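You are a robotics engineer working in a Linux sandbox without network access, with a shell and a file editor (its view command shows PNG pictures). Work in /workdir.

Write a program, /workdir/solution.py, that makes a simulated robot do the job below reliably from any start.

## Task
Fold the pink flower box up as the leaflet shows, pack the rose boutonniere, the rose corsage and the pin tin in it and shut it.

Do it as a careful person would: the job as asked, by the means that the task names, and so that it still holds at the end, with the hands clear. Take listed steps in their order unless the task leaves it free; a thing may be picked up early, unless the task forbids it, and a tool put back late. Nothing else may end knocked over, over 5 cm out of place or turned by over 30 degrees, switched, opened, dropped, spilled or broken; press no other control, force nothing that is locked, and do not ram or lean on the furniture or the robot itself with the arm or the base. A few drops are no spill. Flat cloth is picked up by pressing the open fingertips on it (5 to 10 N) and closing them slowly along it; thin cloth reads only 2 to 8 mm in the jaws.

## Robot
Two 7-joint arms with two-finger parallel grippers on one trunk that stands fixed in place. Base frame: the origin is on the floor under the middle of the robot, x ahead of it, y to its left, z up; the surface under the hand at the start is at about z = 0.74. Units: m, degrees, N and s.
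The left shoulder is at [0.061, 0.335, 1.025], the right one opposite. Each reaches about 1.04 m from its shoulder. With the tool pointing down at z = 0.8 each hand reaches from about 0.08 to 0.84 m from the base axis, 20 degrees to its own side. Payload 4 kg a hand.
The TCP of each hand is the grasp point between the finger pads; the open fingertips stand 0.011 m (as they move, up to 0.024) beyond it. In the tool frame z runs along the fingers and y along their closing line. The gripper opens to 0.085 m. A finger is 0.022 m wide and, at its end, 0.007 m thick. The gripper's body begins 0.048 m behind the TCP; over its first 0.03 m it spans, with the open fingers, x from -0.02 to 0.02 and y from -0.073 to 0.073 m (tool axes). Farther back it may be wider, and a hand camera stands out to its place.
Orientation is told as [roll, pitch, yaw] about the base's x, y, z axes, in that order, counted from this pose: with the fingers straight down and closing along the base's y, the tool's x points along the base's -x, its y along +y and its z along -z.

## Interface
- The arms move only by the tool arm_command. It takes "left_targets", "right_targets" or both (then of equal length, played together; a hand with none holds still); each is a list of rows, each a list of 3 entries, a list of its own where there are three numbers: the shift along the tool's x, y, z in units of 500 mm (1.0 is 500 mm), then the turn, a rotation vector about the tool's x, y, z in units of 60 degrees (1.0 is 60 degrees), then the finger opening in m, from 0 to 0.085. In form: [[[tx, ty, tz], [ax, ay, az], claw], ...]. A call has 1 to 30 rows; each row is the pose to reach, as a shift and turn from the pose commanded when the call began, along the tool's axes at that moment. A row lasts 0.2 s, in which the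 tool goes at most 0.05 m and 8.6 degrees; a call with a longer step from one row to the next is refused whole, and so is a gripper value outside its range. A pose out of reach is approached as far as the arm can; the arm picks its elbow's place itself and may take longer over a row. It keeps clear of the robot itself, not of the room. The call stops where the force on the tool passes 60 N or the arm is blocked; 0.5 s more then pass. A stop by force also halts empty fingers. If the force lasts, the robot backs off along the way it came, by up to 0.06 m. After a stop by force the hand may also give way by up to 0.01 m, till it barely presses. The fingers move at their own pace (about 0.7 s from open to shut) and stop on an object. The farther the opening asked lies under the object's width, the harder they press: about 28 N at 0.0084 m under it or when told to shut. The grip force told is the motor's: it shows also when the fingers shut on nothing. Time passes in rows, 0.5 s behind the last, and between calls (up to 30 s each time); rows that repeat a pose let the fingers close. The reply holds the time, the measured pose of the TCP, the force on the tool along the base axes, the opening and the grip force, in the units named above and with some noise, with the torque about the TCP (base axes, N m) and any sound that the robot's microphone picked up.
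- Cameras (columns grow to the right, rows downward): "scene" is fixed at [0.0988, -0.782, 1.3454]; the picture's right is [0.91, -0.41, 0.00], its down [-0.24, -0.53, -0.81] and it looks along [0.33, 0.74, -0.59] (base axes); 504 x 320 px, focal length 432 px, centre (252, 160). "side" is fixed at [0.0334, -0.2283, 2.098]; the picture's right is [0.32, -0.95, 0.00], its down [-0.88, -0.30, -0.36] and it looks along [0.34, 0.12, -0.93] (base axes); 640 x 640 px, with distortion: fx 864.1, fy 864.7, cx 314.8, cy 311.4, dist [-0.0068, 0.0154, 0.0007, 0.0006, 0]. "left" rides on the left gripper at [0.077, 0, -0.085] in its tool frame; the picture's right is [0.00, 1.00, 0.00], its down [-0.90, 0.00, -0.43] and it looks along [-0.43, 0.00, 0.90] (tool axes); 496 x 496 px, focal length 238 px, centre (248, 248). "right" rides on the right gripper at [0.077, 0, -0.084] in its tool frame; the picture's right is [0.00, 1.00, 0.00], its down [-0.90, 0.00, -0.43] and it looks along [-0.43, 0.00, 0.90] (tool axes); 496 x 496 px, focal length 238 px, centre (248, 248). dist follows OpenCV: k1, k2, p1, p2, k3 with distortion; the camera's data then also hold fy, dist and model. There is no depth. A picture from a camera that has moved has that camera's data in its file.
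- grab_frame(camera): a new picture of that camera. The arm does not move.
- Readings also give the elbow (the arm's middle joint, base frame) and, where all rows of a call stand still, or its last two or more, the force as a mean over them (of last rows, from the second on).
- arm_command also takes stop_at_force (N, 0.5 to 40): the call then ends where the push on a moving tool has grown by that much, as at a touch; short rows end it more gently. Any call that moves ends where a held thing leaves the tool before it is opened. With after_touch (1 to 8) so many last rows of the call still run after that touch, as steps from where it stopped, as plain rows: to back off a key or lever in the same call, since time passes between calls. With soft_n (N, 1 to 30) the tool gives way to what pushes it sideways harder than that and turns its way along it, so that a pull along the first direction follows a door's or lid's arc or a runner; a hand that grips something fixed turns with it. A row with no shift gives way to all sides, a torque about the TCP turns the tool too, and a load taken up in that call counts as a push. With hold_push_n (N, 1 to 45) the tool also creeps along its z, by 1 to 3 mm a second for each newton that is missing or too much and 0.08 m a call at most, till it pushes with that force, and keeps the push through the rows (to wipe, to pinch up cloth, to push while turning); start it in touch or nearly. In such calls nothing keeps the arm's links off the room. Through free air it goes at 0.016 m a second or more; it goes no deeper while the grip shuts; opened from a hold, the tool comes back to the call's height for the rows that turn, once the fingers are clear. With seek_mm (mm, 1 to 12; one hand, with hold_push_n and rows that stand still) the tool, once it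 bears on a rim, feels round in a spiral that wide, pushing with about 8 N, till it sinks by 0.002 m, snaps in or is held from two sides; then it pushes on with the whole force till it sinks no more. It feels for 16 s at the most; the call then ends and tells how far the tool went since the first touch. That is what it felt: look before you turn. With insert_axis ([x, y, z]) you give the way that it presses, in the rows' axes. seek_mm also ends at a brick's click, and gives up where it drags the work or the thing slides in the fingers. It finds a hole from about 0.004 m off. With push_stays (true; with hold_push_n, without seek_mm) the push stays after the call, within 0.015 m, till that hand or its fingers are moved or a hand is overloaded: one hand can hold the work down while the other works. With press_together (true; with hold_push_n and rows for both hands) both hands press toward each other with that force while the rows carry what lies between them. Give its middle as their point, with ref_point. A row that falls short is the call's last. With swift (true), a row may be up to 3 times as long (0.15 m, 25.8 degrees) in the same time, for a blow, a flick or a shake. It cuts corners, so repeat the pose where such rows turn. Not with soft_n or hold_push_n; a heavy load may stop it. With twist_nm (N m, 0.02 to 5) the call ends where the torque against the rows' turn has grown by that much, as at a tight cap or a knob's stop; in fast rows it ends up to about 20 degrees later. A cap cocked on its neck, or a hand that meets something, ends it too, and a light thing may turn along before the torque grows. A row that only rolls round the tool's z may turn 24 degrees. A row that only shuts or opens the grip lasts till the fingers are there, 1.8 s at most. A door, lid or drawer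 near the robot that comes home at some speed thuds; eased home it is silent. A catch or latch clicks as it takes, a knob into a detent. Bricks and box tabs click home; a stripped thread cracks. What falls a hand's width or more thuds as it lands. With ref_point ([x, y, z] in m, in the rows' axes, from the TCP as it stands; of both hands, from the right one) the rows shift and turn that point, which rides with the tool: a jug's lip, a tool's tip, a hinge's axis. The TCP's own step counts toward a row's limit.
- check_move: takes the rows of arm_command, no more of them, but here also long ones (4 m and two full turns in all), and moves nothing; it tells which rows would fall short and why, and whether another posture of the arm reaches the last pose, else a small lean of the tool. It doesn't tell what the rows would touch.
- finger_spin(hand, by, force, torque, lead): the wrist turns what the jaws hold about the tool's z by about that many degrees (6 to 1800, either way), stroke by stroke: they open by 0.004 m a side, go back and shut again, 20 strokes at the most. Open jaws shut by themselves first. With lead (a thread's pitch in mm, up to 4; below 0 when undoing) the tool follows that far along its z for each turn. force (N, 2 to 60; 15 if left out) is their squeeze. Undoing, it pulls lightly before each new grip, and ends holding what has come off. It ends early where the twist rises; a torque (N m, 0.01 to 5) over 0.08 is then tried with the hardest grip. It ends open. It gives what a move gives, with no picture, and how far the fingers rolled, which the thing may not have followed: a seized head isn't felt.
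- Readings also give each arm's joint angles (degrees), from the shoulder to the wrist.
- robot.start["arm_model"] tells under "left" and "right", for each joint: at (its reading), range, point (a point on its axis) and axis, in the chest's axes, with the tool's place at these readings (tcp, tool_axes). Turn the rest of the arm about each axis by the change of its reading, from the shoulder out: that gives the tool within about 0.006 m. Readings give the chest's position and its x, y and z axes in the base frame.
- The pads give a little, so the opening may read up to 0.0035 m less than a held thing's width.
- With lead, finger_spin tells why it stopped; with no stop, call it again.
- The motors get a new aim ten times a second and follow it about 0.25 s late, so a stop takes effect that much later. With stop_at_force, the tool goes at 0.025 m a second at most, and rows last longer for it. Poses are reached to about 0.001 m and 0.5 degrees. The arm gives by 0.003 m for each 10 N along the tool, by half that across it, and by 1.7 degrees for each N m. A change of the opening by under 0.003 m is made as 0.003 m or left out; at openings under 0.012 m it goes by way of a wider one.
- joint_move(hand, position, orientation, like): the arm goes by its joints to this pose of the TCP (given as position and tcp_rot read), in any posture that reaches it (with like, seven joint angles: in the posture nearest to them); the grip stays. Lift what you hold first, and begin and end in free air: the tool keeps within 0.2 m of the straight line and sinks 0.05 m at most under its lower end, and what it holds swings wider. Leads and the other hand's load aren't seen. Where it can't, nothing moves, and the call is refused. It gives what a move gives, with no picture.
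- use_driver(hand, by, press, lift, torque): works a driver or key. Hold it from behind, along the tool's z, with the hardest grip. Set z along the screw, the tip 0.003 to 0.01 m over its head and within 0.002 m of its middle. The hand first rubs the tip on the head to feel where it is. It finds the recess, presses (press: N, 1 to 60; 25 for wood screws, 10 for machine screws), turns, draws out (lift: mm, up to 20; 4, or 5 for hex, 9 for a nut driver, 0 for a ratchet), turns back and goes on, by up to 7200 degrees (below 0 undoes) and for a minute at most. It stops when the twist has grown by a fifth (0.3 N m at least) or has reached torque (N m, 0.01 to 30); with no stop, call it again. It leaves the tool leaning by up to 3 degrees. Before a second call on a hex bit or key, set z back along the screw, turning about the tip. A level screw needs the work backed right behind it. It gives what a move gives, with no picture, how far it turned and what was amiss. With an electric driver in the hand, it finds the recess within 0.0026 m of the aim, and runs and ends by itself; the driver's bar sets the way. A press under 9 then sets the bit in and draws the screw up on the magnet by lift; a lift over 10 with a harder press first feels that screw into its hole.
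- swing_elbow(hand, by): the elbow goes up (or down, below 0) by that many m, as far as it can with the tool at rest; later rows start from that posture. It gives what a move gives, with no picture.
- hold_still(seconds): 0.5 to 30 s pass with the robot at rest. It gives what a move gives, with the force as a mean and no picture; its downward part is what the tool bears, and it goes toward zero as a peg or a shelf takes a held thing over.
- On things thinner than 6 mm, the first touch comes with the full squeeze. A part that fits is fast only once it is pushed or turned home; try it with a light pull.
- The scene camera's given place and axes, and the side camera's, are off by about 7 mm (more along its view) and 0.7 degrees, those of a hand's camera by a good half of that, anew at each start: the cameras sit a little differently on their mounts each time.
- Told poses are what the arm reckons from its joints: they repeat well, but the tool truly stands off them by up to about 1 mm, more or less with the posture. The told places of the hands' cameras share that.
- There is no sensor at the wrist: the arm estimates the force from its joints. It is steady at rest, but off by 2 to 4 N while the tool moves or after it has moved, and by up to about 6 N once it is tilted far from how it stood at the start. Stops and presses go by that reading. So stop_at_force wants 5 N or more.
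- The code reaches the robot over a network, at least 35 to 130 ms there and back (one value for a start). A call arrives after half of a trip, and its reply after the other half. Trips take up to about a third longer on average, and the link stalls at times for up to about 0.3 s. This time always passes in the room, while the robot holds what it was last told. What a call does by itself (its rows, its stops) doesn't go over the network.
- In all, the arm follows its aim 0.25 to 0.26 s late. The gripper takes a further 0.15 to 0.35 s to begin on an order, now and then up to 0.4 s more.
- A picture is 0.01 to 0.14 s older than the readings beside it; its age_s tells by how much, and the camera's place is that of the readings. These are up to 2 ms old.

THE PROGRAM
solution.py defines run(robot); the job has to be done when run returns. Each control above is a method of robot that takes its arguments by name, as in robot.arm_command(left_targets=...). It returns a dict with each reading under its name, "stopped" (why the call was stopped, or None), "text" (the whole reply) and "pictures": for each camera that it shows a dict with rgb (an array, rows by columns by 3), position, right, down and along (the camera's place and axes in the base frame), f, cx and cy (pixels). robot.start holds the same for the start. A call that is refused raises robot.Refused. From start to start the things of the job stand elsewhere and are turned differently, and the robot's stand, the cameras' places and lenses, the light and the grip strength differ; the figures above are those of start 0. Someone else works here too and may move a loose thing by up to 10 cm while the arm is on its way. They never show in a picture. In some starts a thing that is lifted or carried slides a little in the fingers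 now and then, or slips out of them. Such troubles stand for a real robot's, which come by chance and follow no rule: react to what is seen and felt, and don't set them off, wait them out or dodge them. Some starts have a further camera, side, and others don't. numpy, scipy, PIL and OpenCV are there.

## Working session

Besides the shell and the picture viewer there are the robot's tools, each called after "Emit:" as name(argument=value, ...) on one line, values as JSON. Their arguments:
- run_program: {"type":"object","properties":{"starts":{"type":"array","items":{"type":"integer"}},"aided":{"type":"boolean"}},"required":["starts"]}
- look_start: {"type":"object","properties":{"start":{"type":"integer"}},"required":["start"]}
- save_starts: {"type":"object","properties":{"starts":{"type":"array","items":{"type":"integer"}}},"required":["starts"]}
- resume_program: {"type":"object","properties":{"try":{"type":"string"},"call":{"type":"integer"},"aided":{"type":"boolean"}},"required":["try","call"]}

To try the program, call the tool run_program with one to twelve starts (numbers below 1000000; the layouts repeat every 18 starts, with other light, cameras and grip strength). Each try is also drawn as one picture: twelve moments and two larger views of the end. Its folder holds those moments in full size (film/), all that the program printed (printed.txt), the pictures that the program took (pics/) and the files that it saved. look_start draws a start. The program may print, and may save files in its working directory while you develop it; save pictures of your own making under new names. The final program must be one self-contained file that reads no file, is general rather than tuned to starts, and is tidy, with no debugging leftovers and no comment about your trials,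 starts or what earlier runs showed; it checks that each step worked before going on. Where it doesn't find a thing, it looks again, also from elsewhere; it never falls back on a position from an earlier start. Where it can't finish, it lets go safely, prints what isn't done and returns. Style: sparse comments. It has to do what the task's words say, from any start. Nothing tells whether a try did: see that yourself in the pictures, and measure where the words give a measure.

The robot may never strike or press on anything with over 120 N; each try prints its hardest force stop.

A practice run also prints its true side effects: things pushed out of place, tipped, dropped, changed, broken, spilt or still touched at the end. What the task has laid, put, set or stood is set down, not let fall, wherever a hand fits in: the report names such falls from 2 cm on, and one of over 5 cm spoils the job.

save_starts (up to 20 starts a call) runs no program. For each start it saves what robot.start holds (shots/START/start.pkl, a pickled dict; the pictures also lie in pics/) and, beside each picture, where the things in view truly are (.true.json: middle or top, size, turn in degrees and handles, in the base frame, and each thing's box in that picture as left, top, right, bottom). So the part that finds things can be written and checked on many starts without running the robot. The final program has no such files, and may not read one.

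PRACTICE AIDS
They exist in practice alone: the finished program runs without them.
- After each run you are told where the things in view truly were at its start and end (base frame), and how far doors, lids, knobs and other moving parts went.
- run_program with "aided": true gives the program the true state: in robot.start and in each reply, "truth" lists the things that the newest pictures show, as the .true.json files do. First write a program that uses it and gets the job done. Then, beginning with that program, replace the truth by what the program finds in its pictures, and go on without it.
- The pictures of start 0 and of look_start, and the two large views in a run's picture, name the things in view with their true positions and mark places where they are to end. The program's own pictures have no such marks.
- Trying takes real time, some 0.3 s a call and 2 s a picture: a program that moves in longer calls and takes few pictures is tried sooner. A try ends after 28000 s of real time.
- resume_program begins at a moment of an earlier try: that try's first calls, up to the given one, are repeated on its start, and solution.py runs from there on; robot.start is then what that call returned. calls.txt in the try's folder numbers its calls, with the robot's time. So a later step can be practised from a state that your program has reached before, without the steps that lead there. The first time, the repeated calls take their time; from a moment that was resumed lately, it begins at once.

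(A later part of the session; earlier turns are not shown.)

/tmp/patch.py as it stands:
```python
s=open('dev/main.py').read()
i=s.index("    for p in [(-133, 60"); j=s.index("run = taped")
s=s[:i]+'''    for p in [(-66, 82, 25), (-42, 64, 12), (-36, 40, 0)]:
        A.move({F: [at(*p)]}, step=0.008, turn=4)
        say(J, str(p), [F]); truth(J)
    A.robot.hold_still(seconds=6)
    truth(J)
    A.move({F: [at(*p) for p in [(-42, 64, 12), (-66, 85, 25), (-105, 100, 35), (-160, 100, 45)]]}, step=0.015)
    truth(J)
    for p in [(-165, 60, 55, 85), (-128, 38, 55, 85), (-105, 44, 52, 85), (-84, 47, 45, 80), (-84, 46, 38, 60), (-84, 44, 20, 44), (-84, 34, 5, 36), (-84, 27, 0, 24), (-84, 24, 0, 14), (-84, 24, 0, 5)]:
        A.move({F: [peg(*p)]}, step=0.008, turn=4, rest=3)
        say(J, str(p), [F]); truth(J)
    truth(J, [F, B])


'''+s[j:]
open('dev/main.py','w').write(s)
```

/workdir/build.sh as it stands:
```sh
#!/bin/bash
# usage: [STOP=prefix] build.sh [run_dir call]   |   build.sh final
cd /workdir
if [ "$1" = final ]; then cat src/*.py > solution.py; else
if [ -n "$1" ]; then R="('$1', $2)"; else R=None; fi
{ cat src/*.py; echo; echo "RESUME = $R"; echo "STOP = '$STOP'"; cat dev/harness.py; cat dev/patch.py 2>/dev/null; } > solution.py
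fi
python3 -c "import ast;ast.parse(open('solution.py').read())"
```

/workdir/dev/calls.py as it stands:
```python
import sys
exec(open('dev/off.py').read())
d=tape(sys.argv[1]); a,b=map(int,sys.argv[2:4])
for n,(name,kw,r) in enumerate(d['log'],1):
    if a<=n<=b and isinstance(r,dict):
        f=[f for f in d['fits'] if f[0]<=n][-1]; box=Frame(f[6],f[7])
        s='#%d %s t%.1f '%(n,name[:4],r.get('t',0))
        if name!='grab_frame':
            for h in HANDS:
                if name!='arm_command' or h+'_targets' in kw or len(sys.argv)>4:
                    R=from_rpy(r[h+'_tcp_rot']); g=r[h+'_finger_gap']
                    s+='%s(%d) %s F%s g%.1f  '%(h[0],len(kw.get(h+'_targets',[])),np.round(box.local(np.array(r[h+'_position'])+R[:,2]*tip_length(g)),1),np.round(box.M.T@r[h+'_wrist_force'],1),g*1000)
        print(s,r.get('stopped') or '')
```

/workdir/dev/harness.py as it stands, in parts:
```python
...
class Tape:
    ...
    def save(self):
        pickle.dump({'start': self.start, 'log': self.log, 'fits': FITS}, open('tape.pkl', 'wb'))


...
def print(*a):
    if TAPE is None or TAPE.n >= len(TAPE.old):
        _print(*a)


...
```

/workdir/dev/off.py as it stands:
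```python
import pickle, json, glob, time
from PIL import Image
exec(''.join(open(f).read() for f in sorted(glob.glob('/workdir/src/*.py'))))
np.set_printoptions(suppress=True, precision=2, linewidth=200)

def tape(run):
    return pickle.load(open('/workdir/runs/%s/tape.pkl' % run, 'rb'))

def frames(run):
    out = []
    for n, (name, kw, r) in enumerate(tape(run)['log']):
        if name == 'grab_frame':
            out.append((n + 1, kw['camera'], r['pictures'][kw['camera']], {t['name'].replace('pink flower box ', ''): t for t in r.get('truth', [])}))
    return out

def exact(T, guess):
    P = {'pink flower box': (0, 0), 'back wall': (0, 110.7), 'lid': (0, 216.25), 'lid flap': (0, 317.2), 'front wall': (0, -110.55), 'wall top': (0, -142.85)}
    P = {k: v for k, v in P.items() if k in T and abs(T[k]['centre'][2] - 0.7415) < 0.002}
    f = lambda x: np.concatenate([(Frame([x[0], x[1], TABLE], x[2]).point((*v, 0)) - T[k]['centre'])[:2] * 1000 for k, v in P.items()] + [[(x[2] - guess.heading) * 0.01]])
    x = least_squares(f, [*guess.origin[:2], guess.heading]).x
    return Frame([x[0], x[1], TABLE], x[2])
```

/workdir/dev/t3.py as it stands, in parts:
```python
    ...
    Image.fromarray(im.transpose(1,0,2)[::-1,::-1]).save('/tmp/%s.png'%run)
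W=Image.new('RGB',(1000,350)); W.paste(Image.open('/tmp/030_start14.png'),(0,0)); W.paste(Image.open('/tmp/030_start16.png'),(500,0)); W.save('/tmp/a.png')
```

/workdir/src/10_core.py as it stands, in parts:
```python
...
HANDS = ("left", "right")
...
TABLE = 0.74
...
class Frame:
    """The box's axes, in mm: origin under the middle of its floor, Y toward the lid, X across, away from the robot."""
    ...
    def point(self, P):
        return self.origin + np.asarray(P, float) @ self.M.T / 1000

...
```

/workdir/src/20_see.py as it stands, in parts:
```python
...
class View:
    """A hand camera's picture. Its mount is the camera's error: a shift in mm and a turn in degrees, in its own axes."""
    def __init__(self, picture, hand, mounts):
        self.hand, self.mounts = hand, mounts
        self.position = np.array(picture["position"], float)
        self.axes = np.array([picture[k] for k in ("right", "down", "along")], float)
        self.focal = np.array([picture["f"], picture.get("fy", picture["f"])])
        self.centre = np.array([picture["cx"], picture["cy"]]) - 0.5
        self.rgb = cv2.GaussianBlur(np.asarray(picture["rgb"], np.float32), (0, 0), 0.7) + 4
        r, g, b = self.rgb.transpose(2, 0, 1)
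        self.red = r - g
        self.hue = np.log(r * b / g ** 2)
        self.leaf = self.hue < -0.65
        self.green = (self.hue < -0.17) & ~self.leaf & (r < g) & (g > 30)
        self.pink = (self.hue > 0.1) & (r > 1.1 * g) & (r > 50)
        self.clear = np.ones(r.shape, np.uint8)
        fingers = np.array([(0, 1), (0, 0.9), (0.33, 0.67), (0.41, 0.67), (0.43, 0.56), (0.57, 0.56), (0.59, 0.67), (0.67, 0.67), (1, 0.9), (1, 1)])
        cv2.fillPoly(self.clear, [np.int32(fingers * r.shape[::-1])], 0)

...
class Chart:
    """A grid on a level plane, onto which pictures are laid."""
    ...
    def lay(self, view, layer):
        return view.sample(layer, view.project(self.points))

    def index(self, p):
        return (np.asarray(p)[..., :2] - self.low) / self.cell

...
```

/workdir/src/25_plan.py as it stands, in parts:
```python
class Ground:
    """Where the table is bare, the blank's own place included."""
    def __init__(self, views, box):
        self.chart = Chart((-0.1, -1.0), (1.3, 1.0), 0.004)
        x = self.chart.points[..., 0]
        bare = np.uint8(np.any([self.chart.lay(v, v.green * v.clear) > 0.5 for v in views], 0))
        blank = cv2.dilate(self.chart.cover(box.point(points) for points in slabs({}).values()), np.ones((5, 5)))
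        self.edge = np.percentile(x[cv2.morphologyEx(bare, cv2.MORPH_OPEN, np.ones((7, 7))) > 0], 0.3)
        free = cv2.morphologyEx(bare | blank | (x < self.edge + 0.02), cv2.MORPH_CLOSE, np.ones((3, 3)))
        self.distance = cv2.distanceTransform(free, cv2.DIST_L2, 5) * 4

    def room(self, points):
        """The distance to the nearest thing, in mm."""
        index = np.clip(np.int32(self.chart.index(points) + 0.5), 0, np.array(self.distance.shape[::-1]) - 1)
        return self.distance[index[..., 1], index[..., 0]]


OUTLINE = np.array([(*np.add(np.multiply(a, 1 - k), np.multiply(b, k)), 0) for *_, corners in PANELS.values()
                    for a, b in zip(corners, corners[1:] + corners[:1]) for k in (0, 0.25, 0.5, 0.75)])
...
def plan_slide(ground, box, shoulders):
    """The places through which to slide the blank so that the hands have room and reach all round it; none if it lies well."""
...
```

Emit:
run_program(starts=[2,14], aided=true)

```text
start 2: the program ran to its end; ended at 79 s after 40 calls; force stops 0; side effects: none; picture: runs/032_start2/film.png
truly, at the start (base frame, m): pink flower box middle [0.525, 0.008, 0.741], turned -142.0 degrees; rose boutonniere middle [0.529, -0.336, 0.753], turned 21.0 degrees; pink flower box inside top [0.526, 0.006, 0.743], turned -142.0 degrees; rose corsage middle [0.582, 0.376, 0.755], turned -154.0 degrees; pin tin middle [0.44, -0.34, 0.75], turned 4.0 degrees; pink flower box left front ear middle [0.55, 0.163, 0.741], turned to -0.0 degrees (shut 90.0, open 0.0); pink flower box wall top middle [0.437, 0.121, 0.741], turned to -0.0 degrees (shut 90.0, open 0.0); pink flower box front wall middle [0.457, 0.095, 0.741], turned to -0.0 degrees (shut 90.0, open 0.0);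 pink flower box inner wall middle [0.417, 0.146, 0.741], turned to -0.0 degrees (shut 90.0, open 0.0); pink flower box left side middle [0.616, 0.079, 0.741], turned to -0.0 degrees (shut 90.0, open 0.0); pink flower box right lid wing middle [0.577, -0.23, 0.741], turned to 0.0 degrees (shut 90.0, open 0.0); pink flower box right back ear middle [0.5, -0.148, 0.741], turned to 0.0 degrees (shut 90.0, open 0.0); pink flower box right front ear middle [0.367, 0.022, 0.741], turned to -0.0 degrees (shut 90.0, open 0.0); pink flower box right side middle [0.433, -0.063, 0.741], turned to -0.0 degrees (shut 90.0, open 0.0); pink flower box lid middle [0.658, -0.163, 0.741], turned to 0.0 degrees (shut 90.0, open 0.0); pink flower box left back ear middle [0.682, -0.006, 0.741], turned to 0.0 degrees (shut 90.0, open 0.0)
truly, at the end (base frame, m): pink flower box middle [0.457, 0.06, 0.742], turned -178.0 degrees; rose boutonniere middle [0.514, -0.347, 0.753], turned 40.0 degrees; pink flower box inside top [0.457, 0.058, 0.743], turned -178.0 degrees; rose corsage middle [0.582, 0.376, 0.755], turned -154.0 degrees; pin tin middle [0.44, -0.34, 0.75], turned 4.0 degrees; pink flower box wall top middle [0.453, 0.203, 0.742], turned to 0.1 degrees (shut 90.0, open 0.0); pink flower box front wall middle [0.454, 0.17, 0.742], turned to -0.0 degrees (shut 90.0, open 0.0); pink flower box inner wall middle [0.451, 0.235, 0.742], turned to 0.0 degrees (shut 90.0, open 0.0); pink flower box right front ear middle [0.338, 0.163, 0.742], turned to 0.0 degrees (shut 90.0, open 0.0); pink flower box lid flap middle [0.468, -0.257, 0.742], turned to 0.0 degrees (shut 90.0, open 0.0); pink flower box left front ear middle [0.569, 0.171, 0.742], turned to 0.0 degrees (shut 90.0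, open 0.0); pink flower box lid middle [0.464, -0.157, 0.742], turned to -0.0 degrees (shut 90.0, open 0.0); pink flower box right lid wing middle [0.36, -0.163, 0.742], turned to 0.0 degrees (shut 90.0, open 0.0); pink flower box right side middle [0.342, 0.056, 0.742], turned to -0.0 degrees (shut 90.0, open 0.0); pink flower box left side middle [0.573, 0.063, 0.742], turned to 0.0 degrees (shut 90.0, open 0.0); pink flower box left lid wing middle [0.569, -0.157, 0.742], turned to 0.0 degrees (shut 90.0, open 0.0)
truly, parts that move: pink flower box left front ear turns from 90 (shut) to 0 (open) degrees: -0 at the start, -0 to -0 on the way, 0 at the end; pink flower box wall top turns from 90 (shut) to 0 (open) degrees: -0 at the start, -0 to 0.1 on the way, 0.1 at the end; pink flower box front wall turns from 90 (shut) to 0 (open) degrees: -0 at the start, -0 to -0 on the way, -0 at the end; pink flower box inner wall turns from 90 (shut) to 0 (open) degrees: -0 at the start, -0 to -0 on the way, 0 at the end; pink flower box left side turns from 90 (shut) to 0 (open) degrees: -0 at the start, -0 to -0 on the way, 0 at the end; pink flower box right lid wing turns from 90 (shut) to 0 (open) degrees: 0 at the start, 0 to 0 on the way, 0 at the end; pink flower box right back ear turns from 90 (shut) to 0 (open) degrees: 0 at the start, 0 to 0 on the way, 0 at the end; pink flower box right front ear turns from 90 (shut) to 0 (open) degrees: -0 at the start, -0 to -0 on the way, 0 at the end
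#0 t=0 finding the blank
  #12 fit2 0.80 [0.524 0.007] -51.8 | T  | off [ 1.5 -0.4] -0.2 t0
  #22 fit8 0.99 [0.524 0.009] -52.0 | T  | off [0.4 1.4] 0.0 t0 [-2.8  2.  11.7  0.3  0.   0. ] [-2.9  1.5  6.1  0.5  0.2  0.1]
#22 t=49 laying the blank within reach
  plan [0.45 0.06] -90.0 38 edge 0.340
  #27 fit2 0.93 [0.523 0.009] -52.3 | T  | off [1.2 1.7] 0.3 t0
  plan [0.45 0.06] -90.0 38 edge 0.340
  #40 fit2 1.00 [0.457 0.061] -87.8 | T  | off [-0.3  1. ] -0.2 t0

start 14: the program ran to its end; ended at 84 s after 40 calls; force stops 0; side effects: none; picture: runs/032_start14/film.png
truly, at the start (base frame, m): pink flower box middle [0.579, -0.064, 0.741], turned 23.0 degrees; rose boutonniere middle [0.45, -0.332, 0.753], turned -33.0 degrees; pink flower box inside top [0.578, -0.063, 0.743], turned 23.0 degrees; rose corsage middle [0.554, 0.435, 0.755], turned 76.0 degrees; pin tin middle [0.627, -0.435, 0.75], turned -116.0 degrees; pink flower box back wall middle [0.534, 0.037, 0.741], turned to -0.0 degrees (shut 90.0, open 0.0); pink flower box lid middle [0.493, 0.134, 0.741], turned to 0.0 degrees (shut 90.0, open 0.0); pink flower box right back ear middle [0.642, 0.08, 0.741], turned to 0.0 degrees (shut 90.0, open 0.0); pink flower box right lid wing middle [0.587, 0.179, 0.741], turned to 0.0 degrees (shut 90.0, open 0.0); pink flower box left back ear middle [0.43, -0.011, 0.741], turned to 0.0 degrees (shut 90.0, open 0.0); pink flower box left lid wing middle [0.395, 0.096, 0.741], turned to 0.0 degrees (shut 90.0, open 0.0); pink flower box lid flap middle [0.452, 0.227, 0.741], turned to 0.0 degrees (shut 90.0, open 0.0); pink flower box left front ear middle [0.515, -0.209, 0.741], turned to -0.0 degrees (shut 90.0, open 0.0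); pink flower box right side middle [0.685, -0.018, 0.741], turned to -0.0 degrees (shut 90.0, open 0.0); pink flower box left side middle [0.472, -0.11, 0.741], turned to -0.0 degrees (shut 90.0, open 0.0); pink flower box wall top middle [0.635, -0.196, 0.741], turned to -0.0 degrees (shut 90.0, open 0.0)
truly, at the end (base frame, m): pink flower box middle [0.455, -0.06, 0.742], turned -1.0 degrees; rose boutonniere middle [0.45, -0.332, 0.753], turned -33.0 degrees; pink flower box inside top [0.455, -0.058, 0.743], turned -1.0 degrees; rose corsage middle [0.554, 0.435, 0.755], turned 76.0 degrees; pin tin middle [0.627, -0.435, 0.75], turned -116.0 degrees; pink flower box wall top middle [0.451, -0.203, 0.742], turned to 0.1 degrees (shut 90.0, open 0.0); pink flower box front wall middle [0.452, -0.17, 0.742], turned to -0.0 degrees (shut 90.0, open 0.0); pink flower box inner wall middle [0.45, -0.235, 0.742], turned to 0.0 degrees (shut 90.0, open 0.0); pink flower box left front ear middle [0.336, -0.164, 0.742], turned to 0.0 degrees (shut 90.0, open 0.0); pink flower box right front ear middle [0.567, -0.17, 0.742], turned to -0.0 degrees (shut 90.0, open 0.0); pink flower box lid flap middle [0.463, 0.257, 0.741], turned to 0.0 degrees (shut 90.0, open 0.0); pink flower box lid middle [0.46, 0.157, 0.741], turned to 0.0 degrees (shut 90.0, open 0.0); pink flower box left lid wing middle [0.356, 0.163, 0.742], turned to 0.0 degrees (shut 90.0, open 0.0); pink flower box left side middle [0.339, -0.057, 0.742], turned to -0.0 degrees (shut 90.0, open 0.0); pink flower box right side middle [0.57, -0.062, 0.742], turned to 0.0 degrees (shut 90.0, open 0.0); pink flower box right lid wing middle [0.564, 0.157, 0.742], turned to 0.0 degrees (shut 90.0, open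 0.0)
truly, parts that move: pink flower box back wall turns from 90 (shut) to 0 (open) degrees: -0 at the start, -0 to -0 on the way, -0 at the end; pink flower box lid turns from 90 (shut) to 0 (open) degrees: 0 at the start, 0 to 0 on the way, 0 at the end; pink flower box right back ear turns from 90 (shut) to 0 (open) degrees: 0 at the start, 0 to 0 on the way, 0 at the end; pink flower box right lid wing turns from 90 (shut) to 0 (open) degrees: 0 at the start, 0 to 0 on the way, 0 at the end; pink flower box left back ear turns from 90 (shut) to 0 (open) degrees: 0 at the start, 0 to 0 on the way, 0 at the end; pink flower box left lid wing turns from 90 (shut) to 0 (open) degrees: 0 at the start, 0 to 0 on the way, 0 at the end; pink flower box lid flap turns from 90 (shut) to 0 (open) degrees: 0 at the start, 0 to 0 on the way, 0 at the end; pink flower box left front ear turns from 90 (shut) to 0 (open) degrees: -0 at the start, -0 to -0 on the way, 0 at the end
#0 t=0 finding the blank
  #12 fit2 0.83 [ 0.574 -0.06 ] 113.4 | T  | off [ 2.7 -5.1] -0.4 t0
  #22 fit8 0.99 [ 0.579 -0.064] 113.5 | T  | off [ 0.1 -0.4] -0.5 t0 [ 0.6 -2.2  0.8  0.1  0.2 -0.2] [ 1.3 -3.2  4.3  0.1  0.3  0.5]
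#22 t=50 laying the blank within reach
  plan [ 0.45 -0.06] 90.0 33 edge 0.292
  #27 fit2 0.84 [ 0.579 -0.065] 113.6 | T  | off [0.5 0.6] -0.6 t0
  plan [ 0.45 -0.06] 90.0 33 edge 0.292
  #40 fit2 1.00 [ 0.455 -0.059] 88.6 | T  | off [-0.2 -0.6] 0.4 t0
```

```bash
cd /workdir; cat > dev/t4.py <<'E'
import sys
exec(open('dev/off.py').read())
ims=[]
for run in sys.argv[1:]:
    fr=[f for f in frames(run) if f[1] in HANDS][:8]
    f=[f for f in tape(run)['fits'] if f[1]==8][0]
    mounts=f[10]; box=Frame(f[6],f[7])
    views=[View(p,c,mounts) for n,c,p,T in fr]
    g=Ground(views,box)
    sh=[np.array([0.061,-0.335,1.025]),np.array([0.061,0.335,1.025])][::int(np.sign(box.heading))]
    way=plan_slide(g,box,sh); print(len(way),way and (way[-1].origin,way[-1].heading))
    fine=Chart((0.15,-0.6),(0.85,0.6),0.001)
    im=np.uint8(np.clip(np.median([np.dstack([fine.lay(v,v.rgb[...,k]) for k in range(3)]) for v in views[:4]],0)*0+np.dstack([fine.lay(views[3],views[3].rgb[...,k]) for k in range(3)]),0,255))
    im[g.room(fine.points)==0,2]=255
    for b in way[::4]+way[-1:]:
        for p in fine.index(b.point(OUTLINE)): cv2.circle(im,tuple(np.int32(p)),1,(255,255,0),-1)
    ims.append(im.transpose(1,0,2)[::-1,::-1])
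Image.fromarray(np.vstack(ims)).save('/tmp/a.png')
E
python3 dev/t4.py 032_start2
```

```text
38 (array([0.45, 0.06, 0.74]), np.float64(-90.0))
```

View /tmp/a.png

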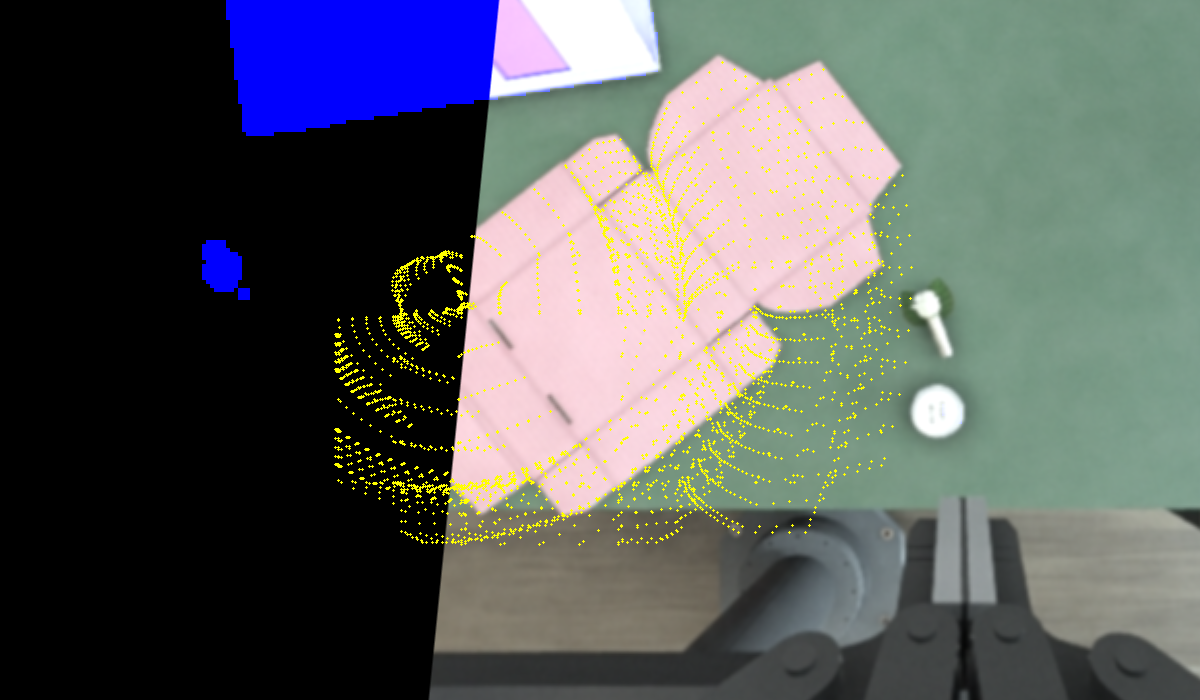

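```bash
cd /workdir; python3 - <<'E'
s=open('src/25_plan.py').read()
s=s.replace('''        bare = np.uint8(np.any([self.chart.lay(v, v.green * v.clear) > 0.5 for v in views], 0))
''','''        votes = 0
        for view in views:
            steepness = (view.position[2] - TABLE) / np.linalg.norm(self.chart.points - view.position, axis=2)
            votes = votes + self.chart.lay(view, view.clear * (view.green - 0.7)) * steepness ** 10
        bare = np.uint8(votes > 0)
''')
open('src/25_plan.py','w').write(s)
s=open('dev/t4.py').read()
s=s.replace("im[g.room(fine.points)==0,2]=255","im[g.room(fine.points)==0]//=2; im[g.room(fine.points)==0,2]=255").replace("Image.fromarray(np.vstack(ims)).save","Image.fromarray(np.vstack(ims)).resize((720,420*len(ims))).save")
open('dev/t4.py','w').write(s)
E
python3 dev/t4.py 032_start2 031_start16 031_start6
```

```text
40 (array([0.45, 0.08, 0.74]), np.float64(-90.0))
24 (array([0.48, 0.18, 0.74]), np.float64(-96.00000000000001))
30 (array([0.39, 0.  , 0.74]), np.float64(90.0))
```

View /tmp/a.png

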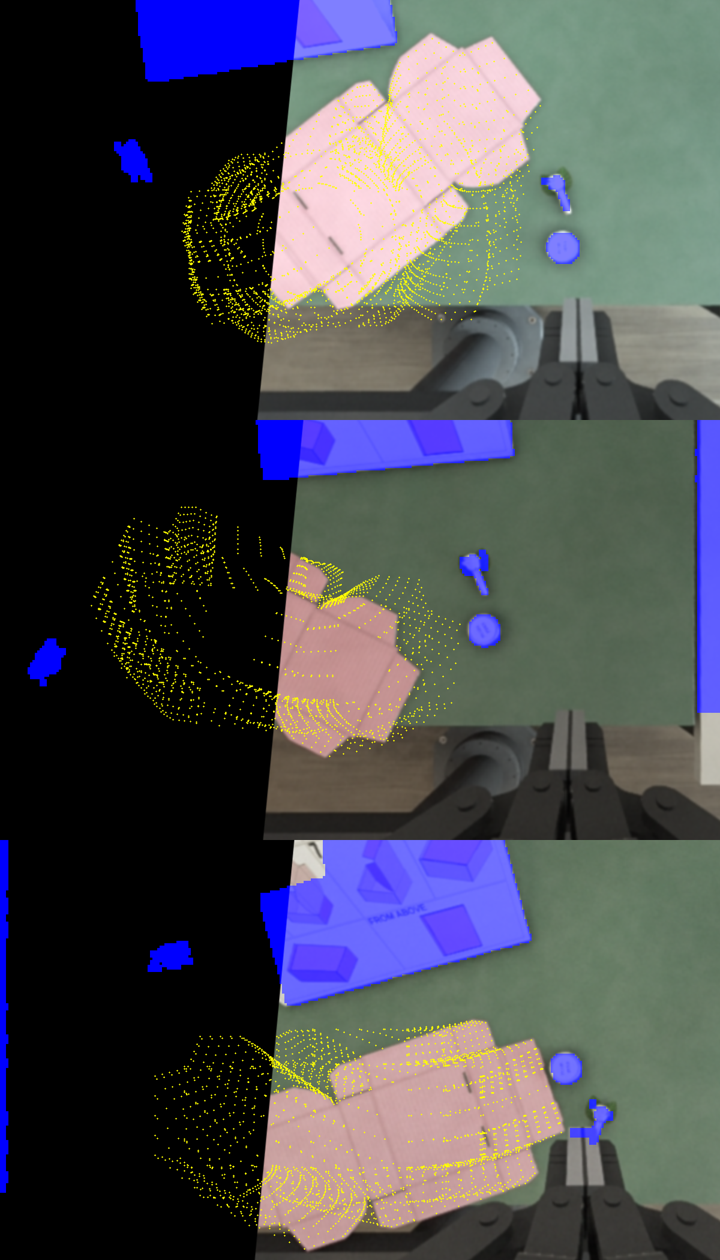

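```bash
cd /workdir; sed -i 's/(0.43, 0.56), (0.57, 0.56)/(0.425, 0.54), (0.575, 0.54)/' src/20_see.py; ./build.sh
```

```text
(no output)
```

Emit:
run_program(starts=[14], aided=true)

```text
start 14: the program ran to its end; ended at 589 s after 297 calls; force stops 0; side effects: none; picture: runs/033_start14/film.png
truly, at the start (base frame, m): pink flower box middle [0.579, -0.064, 0.741], turned 23.0 degrees; rose boutonniere middle [0.45, -0.332, 0.753], turned -33.0 degrees; pink flower box inside top [0.578, -0.063, 0.743], turned 23.0 degrees; rose corsage middle [0.554, 0.435, 0.755], turned 76.0 degrees; pin tin middle [0.627, -0.435, 0.75], turned -116.0 degrees; pink flower box back wall middle [0.534, 0.037, 0.741], turned to -0.0 degrees (shut 90.0, open 0.0); pink flower box lid middle [0.493, 0.134, 0.741], turned to 0.0 degrees (shut 90.0, open 0.0); pink flower box right back ear middle [0.642, 0.08, 0.741], turned to 0.0 degrees (shut 90.0, open 0.0); pink flower box right lid wing middle [0.587, 0.179, 0.741], turned to 0.0 degrees (shut 90.0, open 0.0); pink flower box left back ear middle [0.43, -0.011, 0.741], turned to 0.0 degrees (shut 90.0, open 0.0); pink flower box left lid wing middle [0.395, 0.096, 0.741], turned to 0.0 degrees (shut 90.0, open 0.0); pink flower box lid flap middle [0.452, 0.227, 0.741], turned to 0.0 degrees (shut 90.0, open 0.0); pink flower box left front ear middle [0.515, -0.209, 0.741], turned to -0.0 degrees (shut 90.0, open 0.0); pink flower box right side middle [0.685, -0.018, 0.741], turned to -0.0 degrees (shut 90.0, open 0.0); pink flower box left side middle [0.472, -0.11, 0.741], turned to -0.0 degrees (shut 90.0, open 0.0); pink flower box wall top middle [0.635, -0.196, 0.741], turned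 to -0.0 degrees (shut 90.0, open 0.0)
truly, at the end (base frame, m): pink flower box middle [0.456, -0.052, 0.741], turned -2.0 degrees; rose boutonniere middle [0.45, -0.332, 0.753], turned -33.0 degrees; pink flower box inside top [0.456, -0.05, 0.743], turned -2.0 degrees; rose corsage middle [0.554, 0.435, 0.755], turned 76.0 degrees; pin tin middle [0.627, -0.435, 0.75], turned -116.0 degrees; pink flower box inner wall middle [0.452, -0.156, 0.809], turned to 40.4 degrees (shut 90.0, open 0.0); pink flower box wall top middle [0.452, -0.175, 0.785], turned to 48.4 degrees (shut 90.0, open 0.0); pink flower box right front ear middle [0.513, -0.136, 0.773], turned to 83.3 degrees (shut 90.0, open 0.0); pink flower box left front ear middle [0.394, -0.132, 0.772], turned to 82.5 degrees (shut 90.0, open 0.0); pink flower box right back ear middle [0.519, 0.028, 0.773], turned to 82.6 degrees (shut 90.0, open 0.0); pink flower box left back ear middle [0.399, 0.032, 0.772], turned to 82.2 degrees (shut 90.0, open 0.0); pink flower box front wall middle [0.452, -0.155, 0.762], turned to 43.6 degrees (shut 90.0, open 0.0); pink flower box right side middle [0.545, -0.055, 0.771], turned to 84.5 degrees (shut 90.0, open 0.0); pink flower box left side middle [0.367, -0.049, 0.771], turned to 86.0 degrees (shut 90.0, open 0.0); pink flower box back wall middle [0.459, 0.059, 0.741], turned to -0.0 degrees (shut 90.0, open 0.0); pink flower box lid middle [0.463, 0.164, 0.741], turned to 0.0 degrees (shut 90.0, open 0.0)
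truly, parts that move: pink flower box back wall turns from 90 (shut) to 0 (open) degrees: -0 at the start, -0 to 1.2 on the way, -0 at the end; pink flower box lid turns from 90 (shut) to 0 (open) degrees: 0 at the start, -0.2 to 0 on the way, 0 at the end; pink flower box right back ear turns from 90 (shut) to 0 (open) degrees: 0 at the start, -17.5 to 141.9 on the way, 82.6 at the end; pink flower box right lid wing turns from 90 (shut) to 0 (open) degrees: 0 at the start, 0 to 0 on the way, 0 at the end; pink flower box left back ear turns from 90 (shut) to 0 (open) degrees: 0 at the start, -27.9 to 141.8 on the way, 82.2 at the end; pink flower box left lid wing turns from 90 (shut) to 0 (open) degrees: 0 at the start, 0 to 0 on the way, 0 at the end; pink flower box lid flap turns from 90 (shut) to 0 (open) degrees: 0 at the start, 0 to 0 on the way, 0 at the end; pink flower box left front ear turns from 90 (shut) to 0 (open) degrees: -0 at the start, -27.9 to 140.8 on the way, 82.5 at the end
 iw=5 lbe=82 lfe=82 ls=83 rbe=83 rfe=83 rs=83 wt=46 | off [ 1.4 13.7] -0.1 t0
#178 t=358 locking the front wall
  #199 stopped in row 3 (right hand): the held thing left the tool; the commanded pose is now the measured one
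Trouble in locking the front wall: stopped in row 3 (right hand): the held thing left the tool; the commanded pose is now the measured one
  #208 fit2 0.68 [ 0.455 -0.075] 88.0 s-=86 s+=86 | T fw=42 iw=36 lfe=82 rfe=83 wt=45 | off [-1.3 14.1] -0.0 t0
  #213 fit2 0.67 [ 0.454 -0.075] 88.0 s-=87 s+=87 | T fw=42 iw=36 lbe=82 lfe=82 ls=84 rbe=83 rfe=83 rs=83 wt=45 | off [-0.7 14.3] -0.0 t0
  #218 fit1 0.74 [ 0.456 -0.076] 88.1 s-=85 s+=87 | T fw=42 iw=36 lbe=82 lfe=82 ls=84 rbe=83 rfe=83 rs=83 wt=45 | off [-1.7 14.6] -0.1 t0
  #229 stopped in row 4 (right hand): the held thing left the tool; the commanded pose is now the measured one
Trouble in locking the front wall: stopped in row 4 (right hand): the held thing left the tool; the commanded pose is now the measured one
  #239 fit2 0.68 [ 0.455 -0.07 ] 88.1 s-=87 s+=87 | T fw=43 iw=39 lfe=82 rfe=83 wt=48 | off [-0.7 13. ] -0.1 t0
  #244 fit2 0.65 [ 0.455 -0.07 ] 88.1 s-=88 s+=88 | T fw=43 iw=39 lbe=82 lfe=82 ls=85 rbe=83 rfe=83 rs=84 wt=48 | off [-0.6 13.1] -0.1 t0
  #249 fit1 0.75 [ 0.457 -0.07 ] 88.1 s-=86 s+=88 | T fw=43 iw=39 lbe=82 lfe=82 ls=85 rbe=83 rfe=83 rs=84 wt=48 | off [-2.3 13.2] -0.1 t0
  #260 stopped in row 6 (right hand): the held thing left the tool; the commanded pose is now the measured one
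Trouble in locking the front wall: stopped in row 6 (right hand): the held thing left the tool; the commanded pose is now the measured one
  #270 fit2 0.70 [ 0.456 -0.068] 88.1 s-=89 s+=87 | T fw=43 iw=40 lfe=83 rfe=83 wt=48 | off [-1.3 12. ] -0.1 t0
  #275 fit2 0.67 [ 0.455 -0.068] 88.1 s-=90 s+=88 | T fw=43 iw=40 lbe=82 lfe=83 ls=87 rbe=83 rfe=83 rs=84 wt=48 | off [-0.7 12.3] -0.1 t0
  #281 fit1 0.76 [ 0.456 -0.068] 87.9 s-=90 s+=87 | T fw=43 iw=40 lbe=82 lfe=83 ls=87 rbe=83 rfe=83 rs=84 wt=48 | off [-1.1 12.5] 0.1 t0
  #292 stopped in row 4 (right hand): the held thing left the tool; the commanded pose is now the measured one
Trouble in locking the front wall: stopped in row 4 (right hand): the held thing left the tool; the commanded pose is now the measured one
Not done: locking the front wall, creasing the back wall, folding a lid wing, folding the lid flap, standing the box on its floor, packing the rose boutonniere, packing the rose corsage, packing the pin tin, shutting the lid
```

```bash
cd /workdir; head -60 runs/033_start14/printed.txt | cut -c1-200
```

```text
#0 t=0 finding the blank
  #12 fit2 0.81 [ 0.574 -0.06 ] 113.4 | T  | off [ 2.8 -5.1] -0.4 t0
  #22 fit8 1.00 [ 0.579 -0.064] 113.5 | T  | off [ 0.  -0.4] -0.5 t0 [ 1.4 -2.8  0.7  0.   0.1 -0.2] [ 0.7 -2.9  4.3  0.1  0.3  0.6]
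#22 t=50 laying the blank within reach
  plan [ 0.45 -0.06] 90.0 33 edge 0.292
  #27 fit2 0.96 [ 0.579 -0.064] 113.6 | T  | off [0.  0.2] -0.6 t0
  plan [ 0.45 -0.06] 90.0 33 edge 0.292
  #40 fit2 1.00 [ 0.456 -0.059] 88.4 | T  | off [-0.9 -0.9] -0.4 t0
#40 t=81 folding a side up
  #46 fit2 0.99 [ 0.456 -0.06 ] 88.4 | T  | off [-0.9 -0.3] -0.4 t0
  #52 fit1 1.00 [ 0.456 -0.06 ] 88.4 | T  | off [-1.  -0.4] -0.4 t0
  #70 fit1 0.92 [ 0.456 -0.059] 88.5 s-=89 | T lbe=-12 lfe=-12 ls=86 | off [-1.2 -0.7] -0.5 t0
#70 t=138 folding a side up
  #91 fit1 0.87 [ 0.456 -0.059] 88.4 s-=89 s+=86 | T lbe=-12 lfe=-12 ls=86 rbe=-5 rfe=-5 rs=84 | off [-1.3  0. ] -0.4 t0
#91 t=182 folding an ear in
  #101 fit1 0.93 [ 0.457 -0.059] 88.4 s-=89 s+=81 | T lbe=-12 lfe=-12 ls=86 rbe=-5 rfe=83 rs=79 | off [-1.6  0.1] -0.4 t0
#101 t=204 folding an ear in
  #109 fit1 1.00 [ 0.456 -0.059] 88.4 s-=84 s+=81 | T lbe=-12 lfe=82 ls=81 rbe=-5 rfe=83 rs=79 | off [-0.1  0.1] -0.4 t0
#109 t=225 folding an ear in
  #117 fit2 0.88 [ 0.457 -0.058] 88.5 s-=83 s+=83 | T lbe=-12 lfe=82 ls=81 rbe=-5 rfe=83 rs=79 | off [-1.7 -1.3] -0.5 t0
  #122 fit1 0.90 [ 0.456 -0.059] 88.4 s-=74 s+=81 | T lbe=-12 lfe=82 ls=81 rbe=-5 rfe=83 rs=79 | off [-0.6 -0.5] -0.4 t0
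  #130 fit1 0.96 [ 0.455 -0.059] 88.4 s-=74 s+=81 | T lbe=-12 lfe=82 ls=81 rbe=83 rfe=83 rs=80 | off [-0.4 -0.5] -0.4 t0
#130 t=266 folding an ear in
  #138 fit1 0.97 [ 0.455 -0.059] 88.4 s-=74 s+=81 | T lbe=82 lfe=82 ls=81 rbe=83 rfe=83 rs=80 | off [-0.4 -0.5] -0.4 t0
#138 t=287 raising the front wall
  #147 fit2 0.97 [ 0.455 -0.059] 88.4 s-=84 s+=83 | T lbe=82 lfe=82 ls=81 rbe=83 rfe=83 rs=80 | off [-0.9 -0.1] -0.4 t0
  #153 fit1 0.99 [ 0.455 -0.059] 88.3 s-=84 s+=82 | T lbe=82 lfe=82 ls=81 rbe=83 rfe=83 rs=80 | off [-0.4  0.2] -0.3 t0
  #178 fit1 0.84 [ 0.453 -0.073] 88.1 s-=88 s+=83 | T fw=41 iw=5 lbe=82 lfe=82 ls=83 rbe=83 rfe=83 rs=83 wt=46 | off [ 1.4 13.7] -0.1 t0
#178 t=358 locking the front wall
  #199 stopped in row 3 (right hand): the held thing left the tool; the commanded pose is now the measured one
Trouble in locking the front wall: stopped in row 3 (right hand): the held thing left the tool; the commanded pose is now the measured one
  #208 fit2 0.68 [ 0.455 -0.075] 88.0 s-=86 s+=86 | T fw=42 iw=36 lfe=82 rfe=83 wt=45 | off [-1.3 14.1] -0.0 t0
  #213 fit2 0.67 [ 0.454 -0.075] 88.0 s-=87 s+=87 | T fw=42 iw=36 lbe=82 lfe=82 ls=84 rbe=83 rfe=83 rs=83 wt=45 | off [-0.7 14.3] -0.0 t0
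  #218 fit1 0.74 [ 0.456 -0.076] 88.1 s-=85 s+=87 | T fw=42 iw=36 lbe=82 lfe=82 ls=84 rbe=83 rfe=83 rs=83 wt=45 | off [-1.7 14.6] -0.1 t0
  #229 stopped in row 4 (right hand): the held thing left the tool; the commanded pose is now the measured one
Trouble in locking the front wall: stopped in row 4 (right hand): the held thing left the tool; the commanded pose is now the measured one
  #239 fit2 0.68 [ 0.455 -0.07 ] 88.1 s-=87 s+=87 | T fw=43 iw=39 lfe=82 rfe=83 wt=48 | off [-0.7 13. ] -0.1 t0
  #244 fit2 0.65 [ 0.455 -0.07 ] 88.1 s-=88 s+=88 | T fw=43 iw=39 lbe=82 lfe=82 ls=85 rbe=83 rfe=83 rs=84 wt=48 | off [-0.6 13.1] -0.1 t0
  #249 fit1 0.75 [ 0.457 -0.07 ] 88.1 s-=86 s+=88 | T fw=43 iw=39 lbe=82 lfe=82 ls=85 rbe=83 rfe=83 rs=84 wt=48 | off [-2.3 13.2] -0.1 t0
  #260 stopped in row 6 (right hand): the held thing left the tool; the commanded pose is now the measured one
Trouble in locking the front wall: stopped in row 6 (right hand): the held thing left the tool; the commanded pose is now the measured one
  #270 fit2 0.70 [ 0.456 -0.068] 88.1 s-=89 s+=87 | T fw=43 iw=40 lfe=83 rfe=83 wt=48 | off [-1.3 12. ] -0.1 t0
  #275 fit2 0.67 [ 0.455 -0.068] 88.1 s-=90 s+=88 | T fw=43 iw=40 lbe=82 lfe=83 ls=87 rbe=83 rfe=83 rs=84 wt=48 | off [-0.7 12.3] -0.1 t0
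  #281 fit1 0.76 [ 0.456 -0.068] 87.9 s-=90 s+=87 | T fw=43 iw=40 lbe=82 lfe=83 ls=87 rbe=83 rfe=83 rs=84 wt=48 | off [-1.1 12.5] 0.1 t0
  #292 stopped in row 4 (right hand): the held thing left the tool; the commanded pose is now the measured one
Trouble in locking the front wall: stopped in row 4 (right hand): the held thing left the tool; the commanded pose is now the measured one
Not done: locking the front wall, creasing the back wall, folding a lid wing, folding the lid flap, standing the box on its floor, packing the rose boutonniere, packing the rose corsage, packing the p
```

```bash
cd /workdir; ls -ld --time-style=full-iso runs/03[1-3]*/solution.py runs/03[1-3]*/printed.txt runs/03[1-3]*/film.png runs/03[1-3]*/pics/000_left.png | cut -c30-; ls -l --time-style=full-iso runs/033_start14/pics/*.png | awk '{print $7,$9}' | cut -c1-8,19- | head -40; python3 dev/calls.py 033_start14 153 199
```

```text
865 1970-01-01 00:00:00.000000000 +0000 runs/031_start14/film.png
609 1970-01-01 00:00:00.000000000 +0000 runs/031_start14/pics/000_left.png
698 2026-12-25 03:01:07.665436074 +0000 runs/031_start14/printed.txt
301 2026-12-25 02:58:39.502053259 +0000 runs/031_start14/solution.py
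083 1970-01-01 00:00:00.000000000 +0000 runs/031_start16/film.png
822 1970-01-01 00:00:00.000000000 +0000 runs/031_start16/pics/000_left.png
898 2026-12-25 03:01:28.769436846 +0000 runs/031_start16/printed.txt
301 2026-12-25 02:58:39.747696084 +0000 runs/031_start16/solution.py
268 1970-01-01 00:00:00.000000000 +0000 runs/031_start2/film.png
894 1970-01-01 00:00:00.000000000 +0000 runs/031_start2/pics/000_left.png
057 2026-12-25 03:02:22.625438814 +0000 runs/031_start2/printed.txt
301 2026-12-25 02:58:40.192771868 +0000 runs/031_start2/solution.py
962 1970-01-01 00:00:00.000000000 +0000 runs/031_start6/film.png
310 1970-01-01 00:00:00.000000000 +0000 runs/031_start6/pics/000_left.png
695 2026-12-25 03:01:02.377435881 +0000 runs/031_start6/printed.txt
301 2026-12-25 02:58:41.071178235 +0000 runs/031_start6/solution.py
699 1970-01-01 00:00:00.000000000 +0000 runs/032_start14/film.png
609 1970-01-01 00:00:00.000000000 +0000 runs/032_start14/pics/000_left.png
480 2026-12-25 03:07:19.445449662 +0000 runs/032_start14/printed.txt
775 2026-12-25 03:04:45.753444045 +0000 runs/032_start14/solution.py
109 1970-01-01 00:00:00.000000000 +0000 runs/032_start2/film.png
894 1970-01-01 00:00:00.000000000 +0000 runs/032_start2/pics/000_left.png
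468 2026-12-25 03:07:32.717450148 +0000 runs/032_start2/printed.txt
775 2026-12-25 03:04:50.057145592 +0000 runs/032_start2/solution.py
094 1970-01-01 00:00:00.000000000 +0000 runs/033_start14/film.png
609 1970-01-01 00:00:00.000000000 +0000 runs/033_start14/pics/000_left.png
562 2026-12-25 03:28:14.434027005 +0000 runs/033_start14/printed.txt
966 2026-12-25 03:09:24.050804651 +0000 runs/033_start14/solution.py
00:00:00 runs/033_start14/pics/000_left.png
00:00:00 runs/033_start14/pics/000_right.png
00:00:00 runs/033_start14/pics/000_scene.png
00:00:00 runs/033_start14/pics/000_side.png
00:00:00 runs/033_start14/pics/009_left.png
00:00:00 runs/033_start14/pics/010_right.png
00:00:00 runs/033_start14/pics/014_left.png
00:00:00 runs/033_start14/pics/015_right.png
00:00:00 runs/033_start14/pics/017_left.png
00:00:00 runs/033_start14/pics/021_right.png
00:00:00 runs/033_start14/pics/027_left.png
00:00:00 runs/033_start14/pics/028_right.png
00:00:00 runs/033_start14/pics/033_right.png
00:00:00 runs/033_start14/pics/034_left.png
00:00:00 runs/033_start14/pics/050_right.png
00:00:00 runs/033_start14/pics/051_left.png
00:00:00 runs/033_start14/pics/057_left.png
00:00:00 runs/033_start14/pics/058_right.png
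00:00:00 runs/033_start14/pics/066_right.png
00:00:00 runs/033_start14/pics/089_right.png
00:00:00 runs/033_start14/pics/115_right.png
00:00:00 runs/033_start14/pics/127_right.png
00:00:00 runs/033_start14/pics/137_right.png
00:00:00 runs/033_start14/pics/144_left.png
00:00:00 runs/033_start14/pics/145_right.png
00:00:00 runs/033_start14/pics/151_left.png
00:00:00 runs/033_start14/pics/160_left.png
00:00:00 runs/033_start14/pics/169_left.png
00:00:00 runs/033_start14/pics/178_left.png
00:00:00 runs/033_start14/pics/179_right.png
00:00:00 runs/033_start14/pics/186_right.png
00:00:00 runs/033_start14/pics/213_right.png
00:00:00 runs/033_start14/pics/245_left.png
00:00:00 runs/033_start14/pics/246_right.png
00:00:00 runs/033_start14/pics/250_left.png
00:00:00 runs/033_start14/pics/251_right.png
00:00:00 runs/033_start14/pics/257_right.png
00:00:00 runs/033_start14/pics/278_left.png
00:00:00 runs/033_start14/pics/279_right.png
00:00:00 runs/033_start14/pics/284_left.png
#153 grab t0.0  
#154 arm_ t314.0 r(20) [  -0.2 -214.    39.6] F[-0.5 -0.1  0.1] g0.0   
#155 arm_ t316.5 r(4) [  -0.1 -213.7    4.3] F[-0.3  1.2  0.1] g0.0   
#156 arm_ t317.9 r(4) [  -0.4 -213.4   -0.1] F[-1.3  1.8  0.9] g0.0   
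#157 arm_ t319.2 r(3) [   0.3 -214.    -0.1] F[-2.   2.1  2.4] g0.0   
#158 arm_ t320.6 r(4) [   0.5 -208.6    0.1] F[ 0.6 -1.8  1.4] g0.0   
#159 arm_ t322.1 r(4) [   0.4 -208.    -0.2] F[ 0.8 -7.1  1.9] g0.0   
#160 arm_ t323.3 r(3) [   0.4 -208.    -0.2] F[ 0.8 -7.8  1.8] g0.0   
#161 arm_ t327.3 r(17) [   0.1 -185.9   52.6] F[ 0.2 -5.1  1.5] g0.0   
#162 arm_ t329.0 r(5) [  -0.1 -221.1   24.8] F[ 0.5  0.7 -0.7] g0.0   
#163 arm_ t330.6 r(5) [   0.  -218.2    2.2] F[ 0.9 -0.3  0.2] g0.0   
#164 arm_ t331.8 r(3) [   0.5 -214.8    1.7] F[ 1.  -0.3 -0.9] g0.0   
#165 arm_ t333.1 r(3) [  -0.1 -213.7    2.3] F[ 1.4 -3.9 -0.5] g0.0   
#166 arm_ t334.3 r(3) [  -0.1 -213.5    2.9] F[ 1.  -6.3 -0.1] g0.0   
#167 arm_ t335.5 r(3) [  -0.1 -206.2   21.7] F[  1.7 -10.2   3.3] g0.0   
#168 arm_ t337.0 r(4) [  -0.1 -184.4   44.7] F[ 1.  -3.8  2.2] g0.0   
#169 arm_ t338.4 r(4) [   0.  -160.1   63.8] F[-0.8 -1.9 -0.6] g0.0   
#170 arm_ t339.9 r(4) [  -0.2 -132.6   77.8] F[ 0.3  0.3 -0.8] g0.0   
#171 arm_ t341.3 r(4) [   0.3 -103.1   82.9] F[0.3 0.6 1.6] g0.0   
#172 arm_ t343.0 r(5) [  0.1 -75.   80.2] F[1.6 0.1 0.8] g0.0   
#173 arm_ t344.4 r(4) [  0.1 -53.2  67.6] F[-1.3  2.2 10.7] g0.0   
#174 hold t350.1 l(0) [-0.  35.   6.1] F[-0.8  2.5 21.3] g0.0  r(0) [  0.3 -53.8  66.6] F[-0.8  1.7  9.2] g0.0   
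#175 arm_ t352.7 r(10) [   0.1 -164.5   95.4] F[ 0.7  3.8 -1.4] g0.0   
#176 arm_ t354.1 r(4) [   0.5 -165.5  200.7] F[ 1.8  3.6 -3. ] g0.0   
#177 arm_ t357.6 r(14) [  -0.1 -130.1  200. ] F[ 0.3  1.4 -1.4] g0.0   
#178 grab t0.0  
#179 arm_ t361.9 r(17) [  -0.4 -174.5  125.7] F[ 0.4  1.8 -2. ] g0.0   
#180 arm_ t364.7 r(11) [  -0.5 -143.8   97.4] F[ 1.7  4.9 -1.5] g85.1   
#181 arm_ t367.1 r(9) [  -0.4 -107.2   75.3] F[ 1.3  3.1 -1.4] g85.1   
#182 arm_ t369.0 r(6) [ -0.4 -84.1  80.7] F[ 1.6  4.1 -1.6] g85.1   
#183 arm_ t370.8 r(6) [  0.2 -63.5  83.4] F[ 2.8  2.  -1.3] g85.1   
#184 arm_ t372.7 r(6) [ -0.2 -79.3  68.4] F[ 2.4  2.3 -2.2] g67.5   
#185 arm_ t375.5 r(7) [  0.2 -72.3  66.1] F[ 0.1  3.7 -1.1] g65.9   
#186 arm_ t376.9 r(4) [  0.3 -74.5  64.5] F[ 1.   3.3 -0.6] g65.3   
#187 arm_ t379.1 r(8) [  0.4 -65.7  59.3] F[ 0.8  5.6 -1.3] g63.7   
#188 arm_ t380.6 r(4) [  0.2 -66.9  58.6] F[ 0.8  7.7 -1.1] g63.7   
#189 arm_ t382.8 r(8) [  0.5 -63.1  55.1] F[-2.3  6.2  3.1] g62.7   
#190 arm_ t384.3 r(4) [  0.7 -66.7  53.8] F[-1.3  6.6  1.9] g59.5   
#191 arm_ t385.9 r(5) [  0.9 -71.3  46.5] F[-2.4 -2.7 14.9] g57.9   
#192 arm_ t387.5 r(5) [  2.4 -71.9  35.4] F[-0.4 -3.7 17.5] g57.9   
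#193 arm_ t389.0 r(4) [  2.4 -72.   35.4] F[-0.2 -3.4 14.3] g57.6   
#194 arm_ t390.4 r(4) [  2.4 -73.3  34.9] F[ 0.4  0.8 12.7] g57.9   
#195 arm_ t391.9 r(4) [  2.6 -73.9  34.7] F[2.6 4.6 2.7] g58.4   
#196 arm_ t393.3 r(4) [  2.4 -76.   34. ] F[ 3.2  6.  -0.1] g58.9   
#197 arm_ t395.4 r(4) [  1.5 -86.8  33.9] F[ 1.9 -4.8  4.9] g48.3   
#198 arm_ t397.0 r(5) [  1.8 -74.1  38. ] F[-0.4 -8.8 14.7] g50.9   
#199 arm_ t398.6 r(3) [  0.3 -68.2  86.7] F[0.4 1.2 0. ] g30.4   stopped in row 3 (right hand): the held thing left the tool; the commanded pose is now the measured one
```

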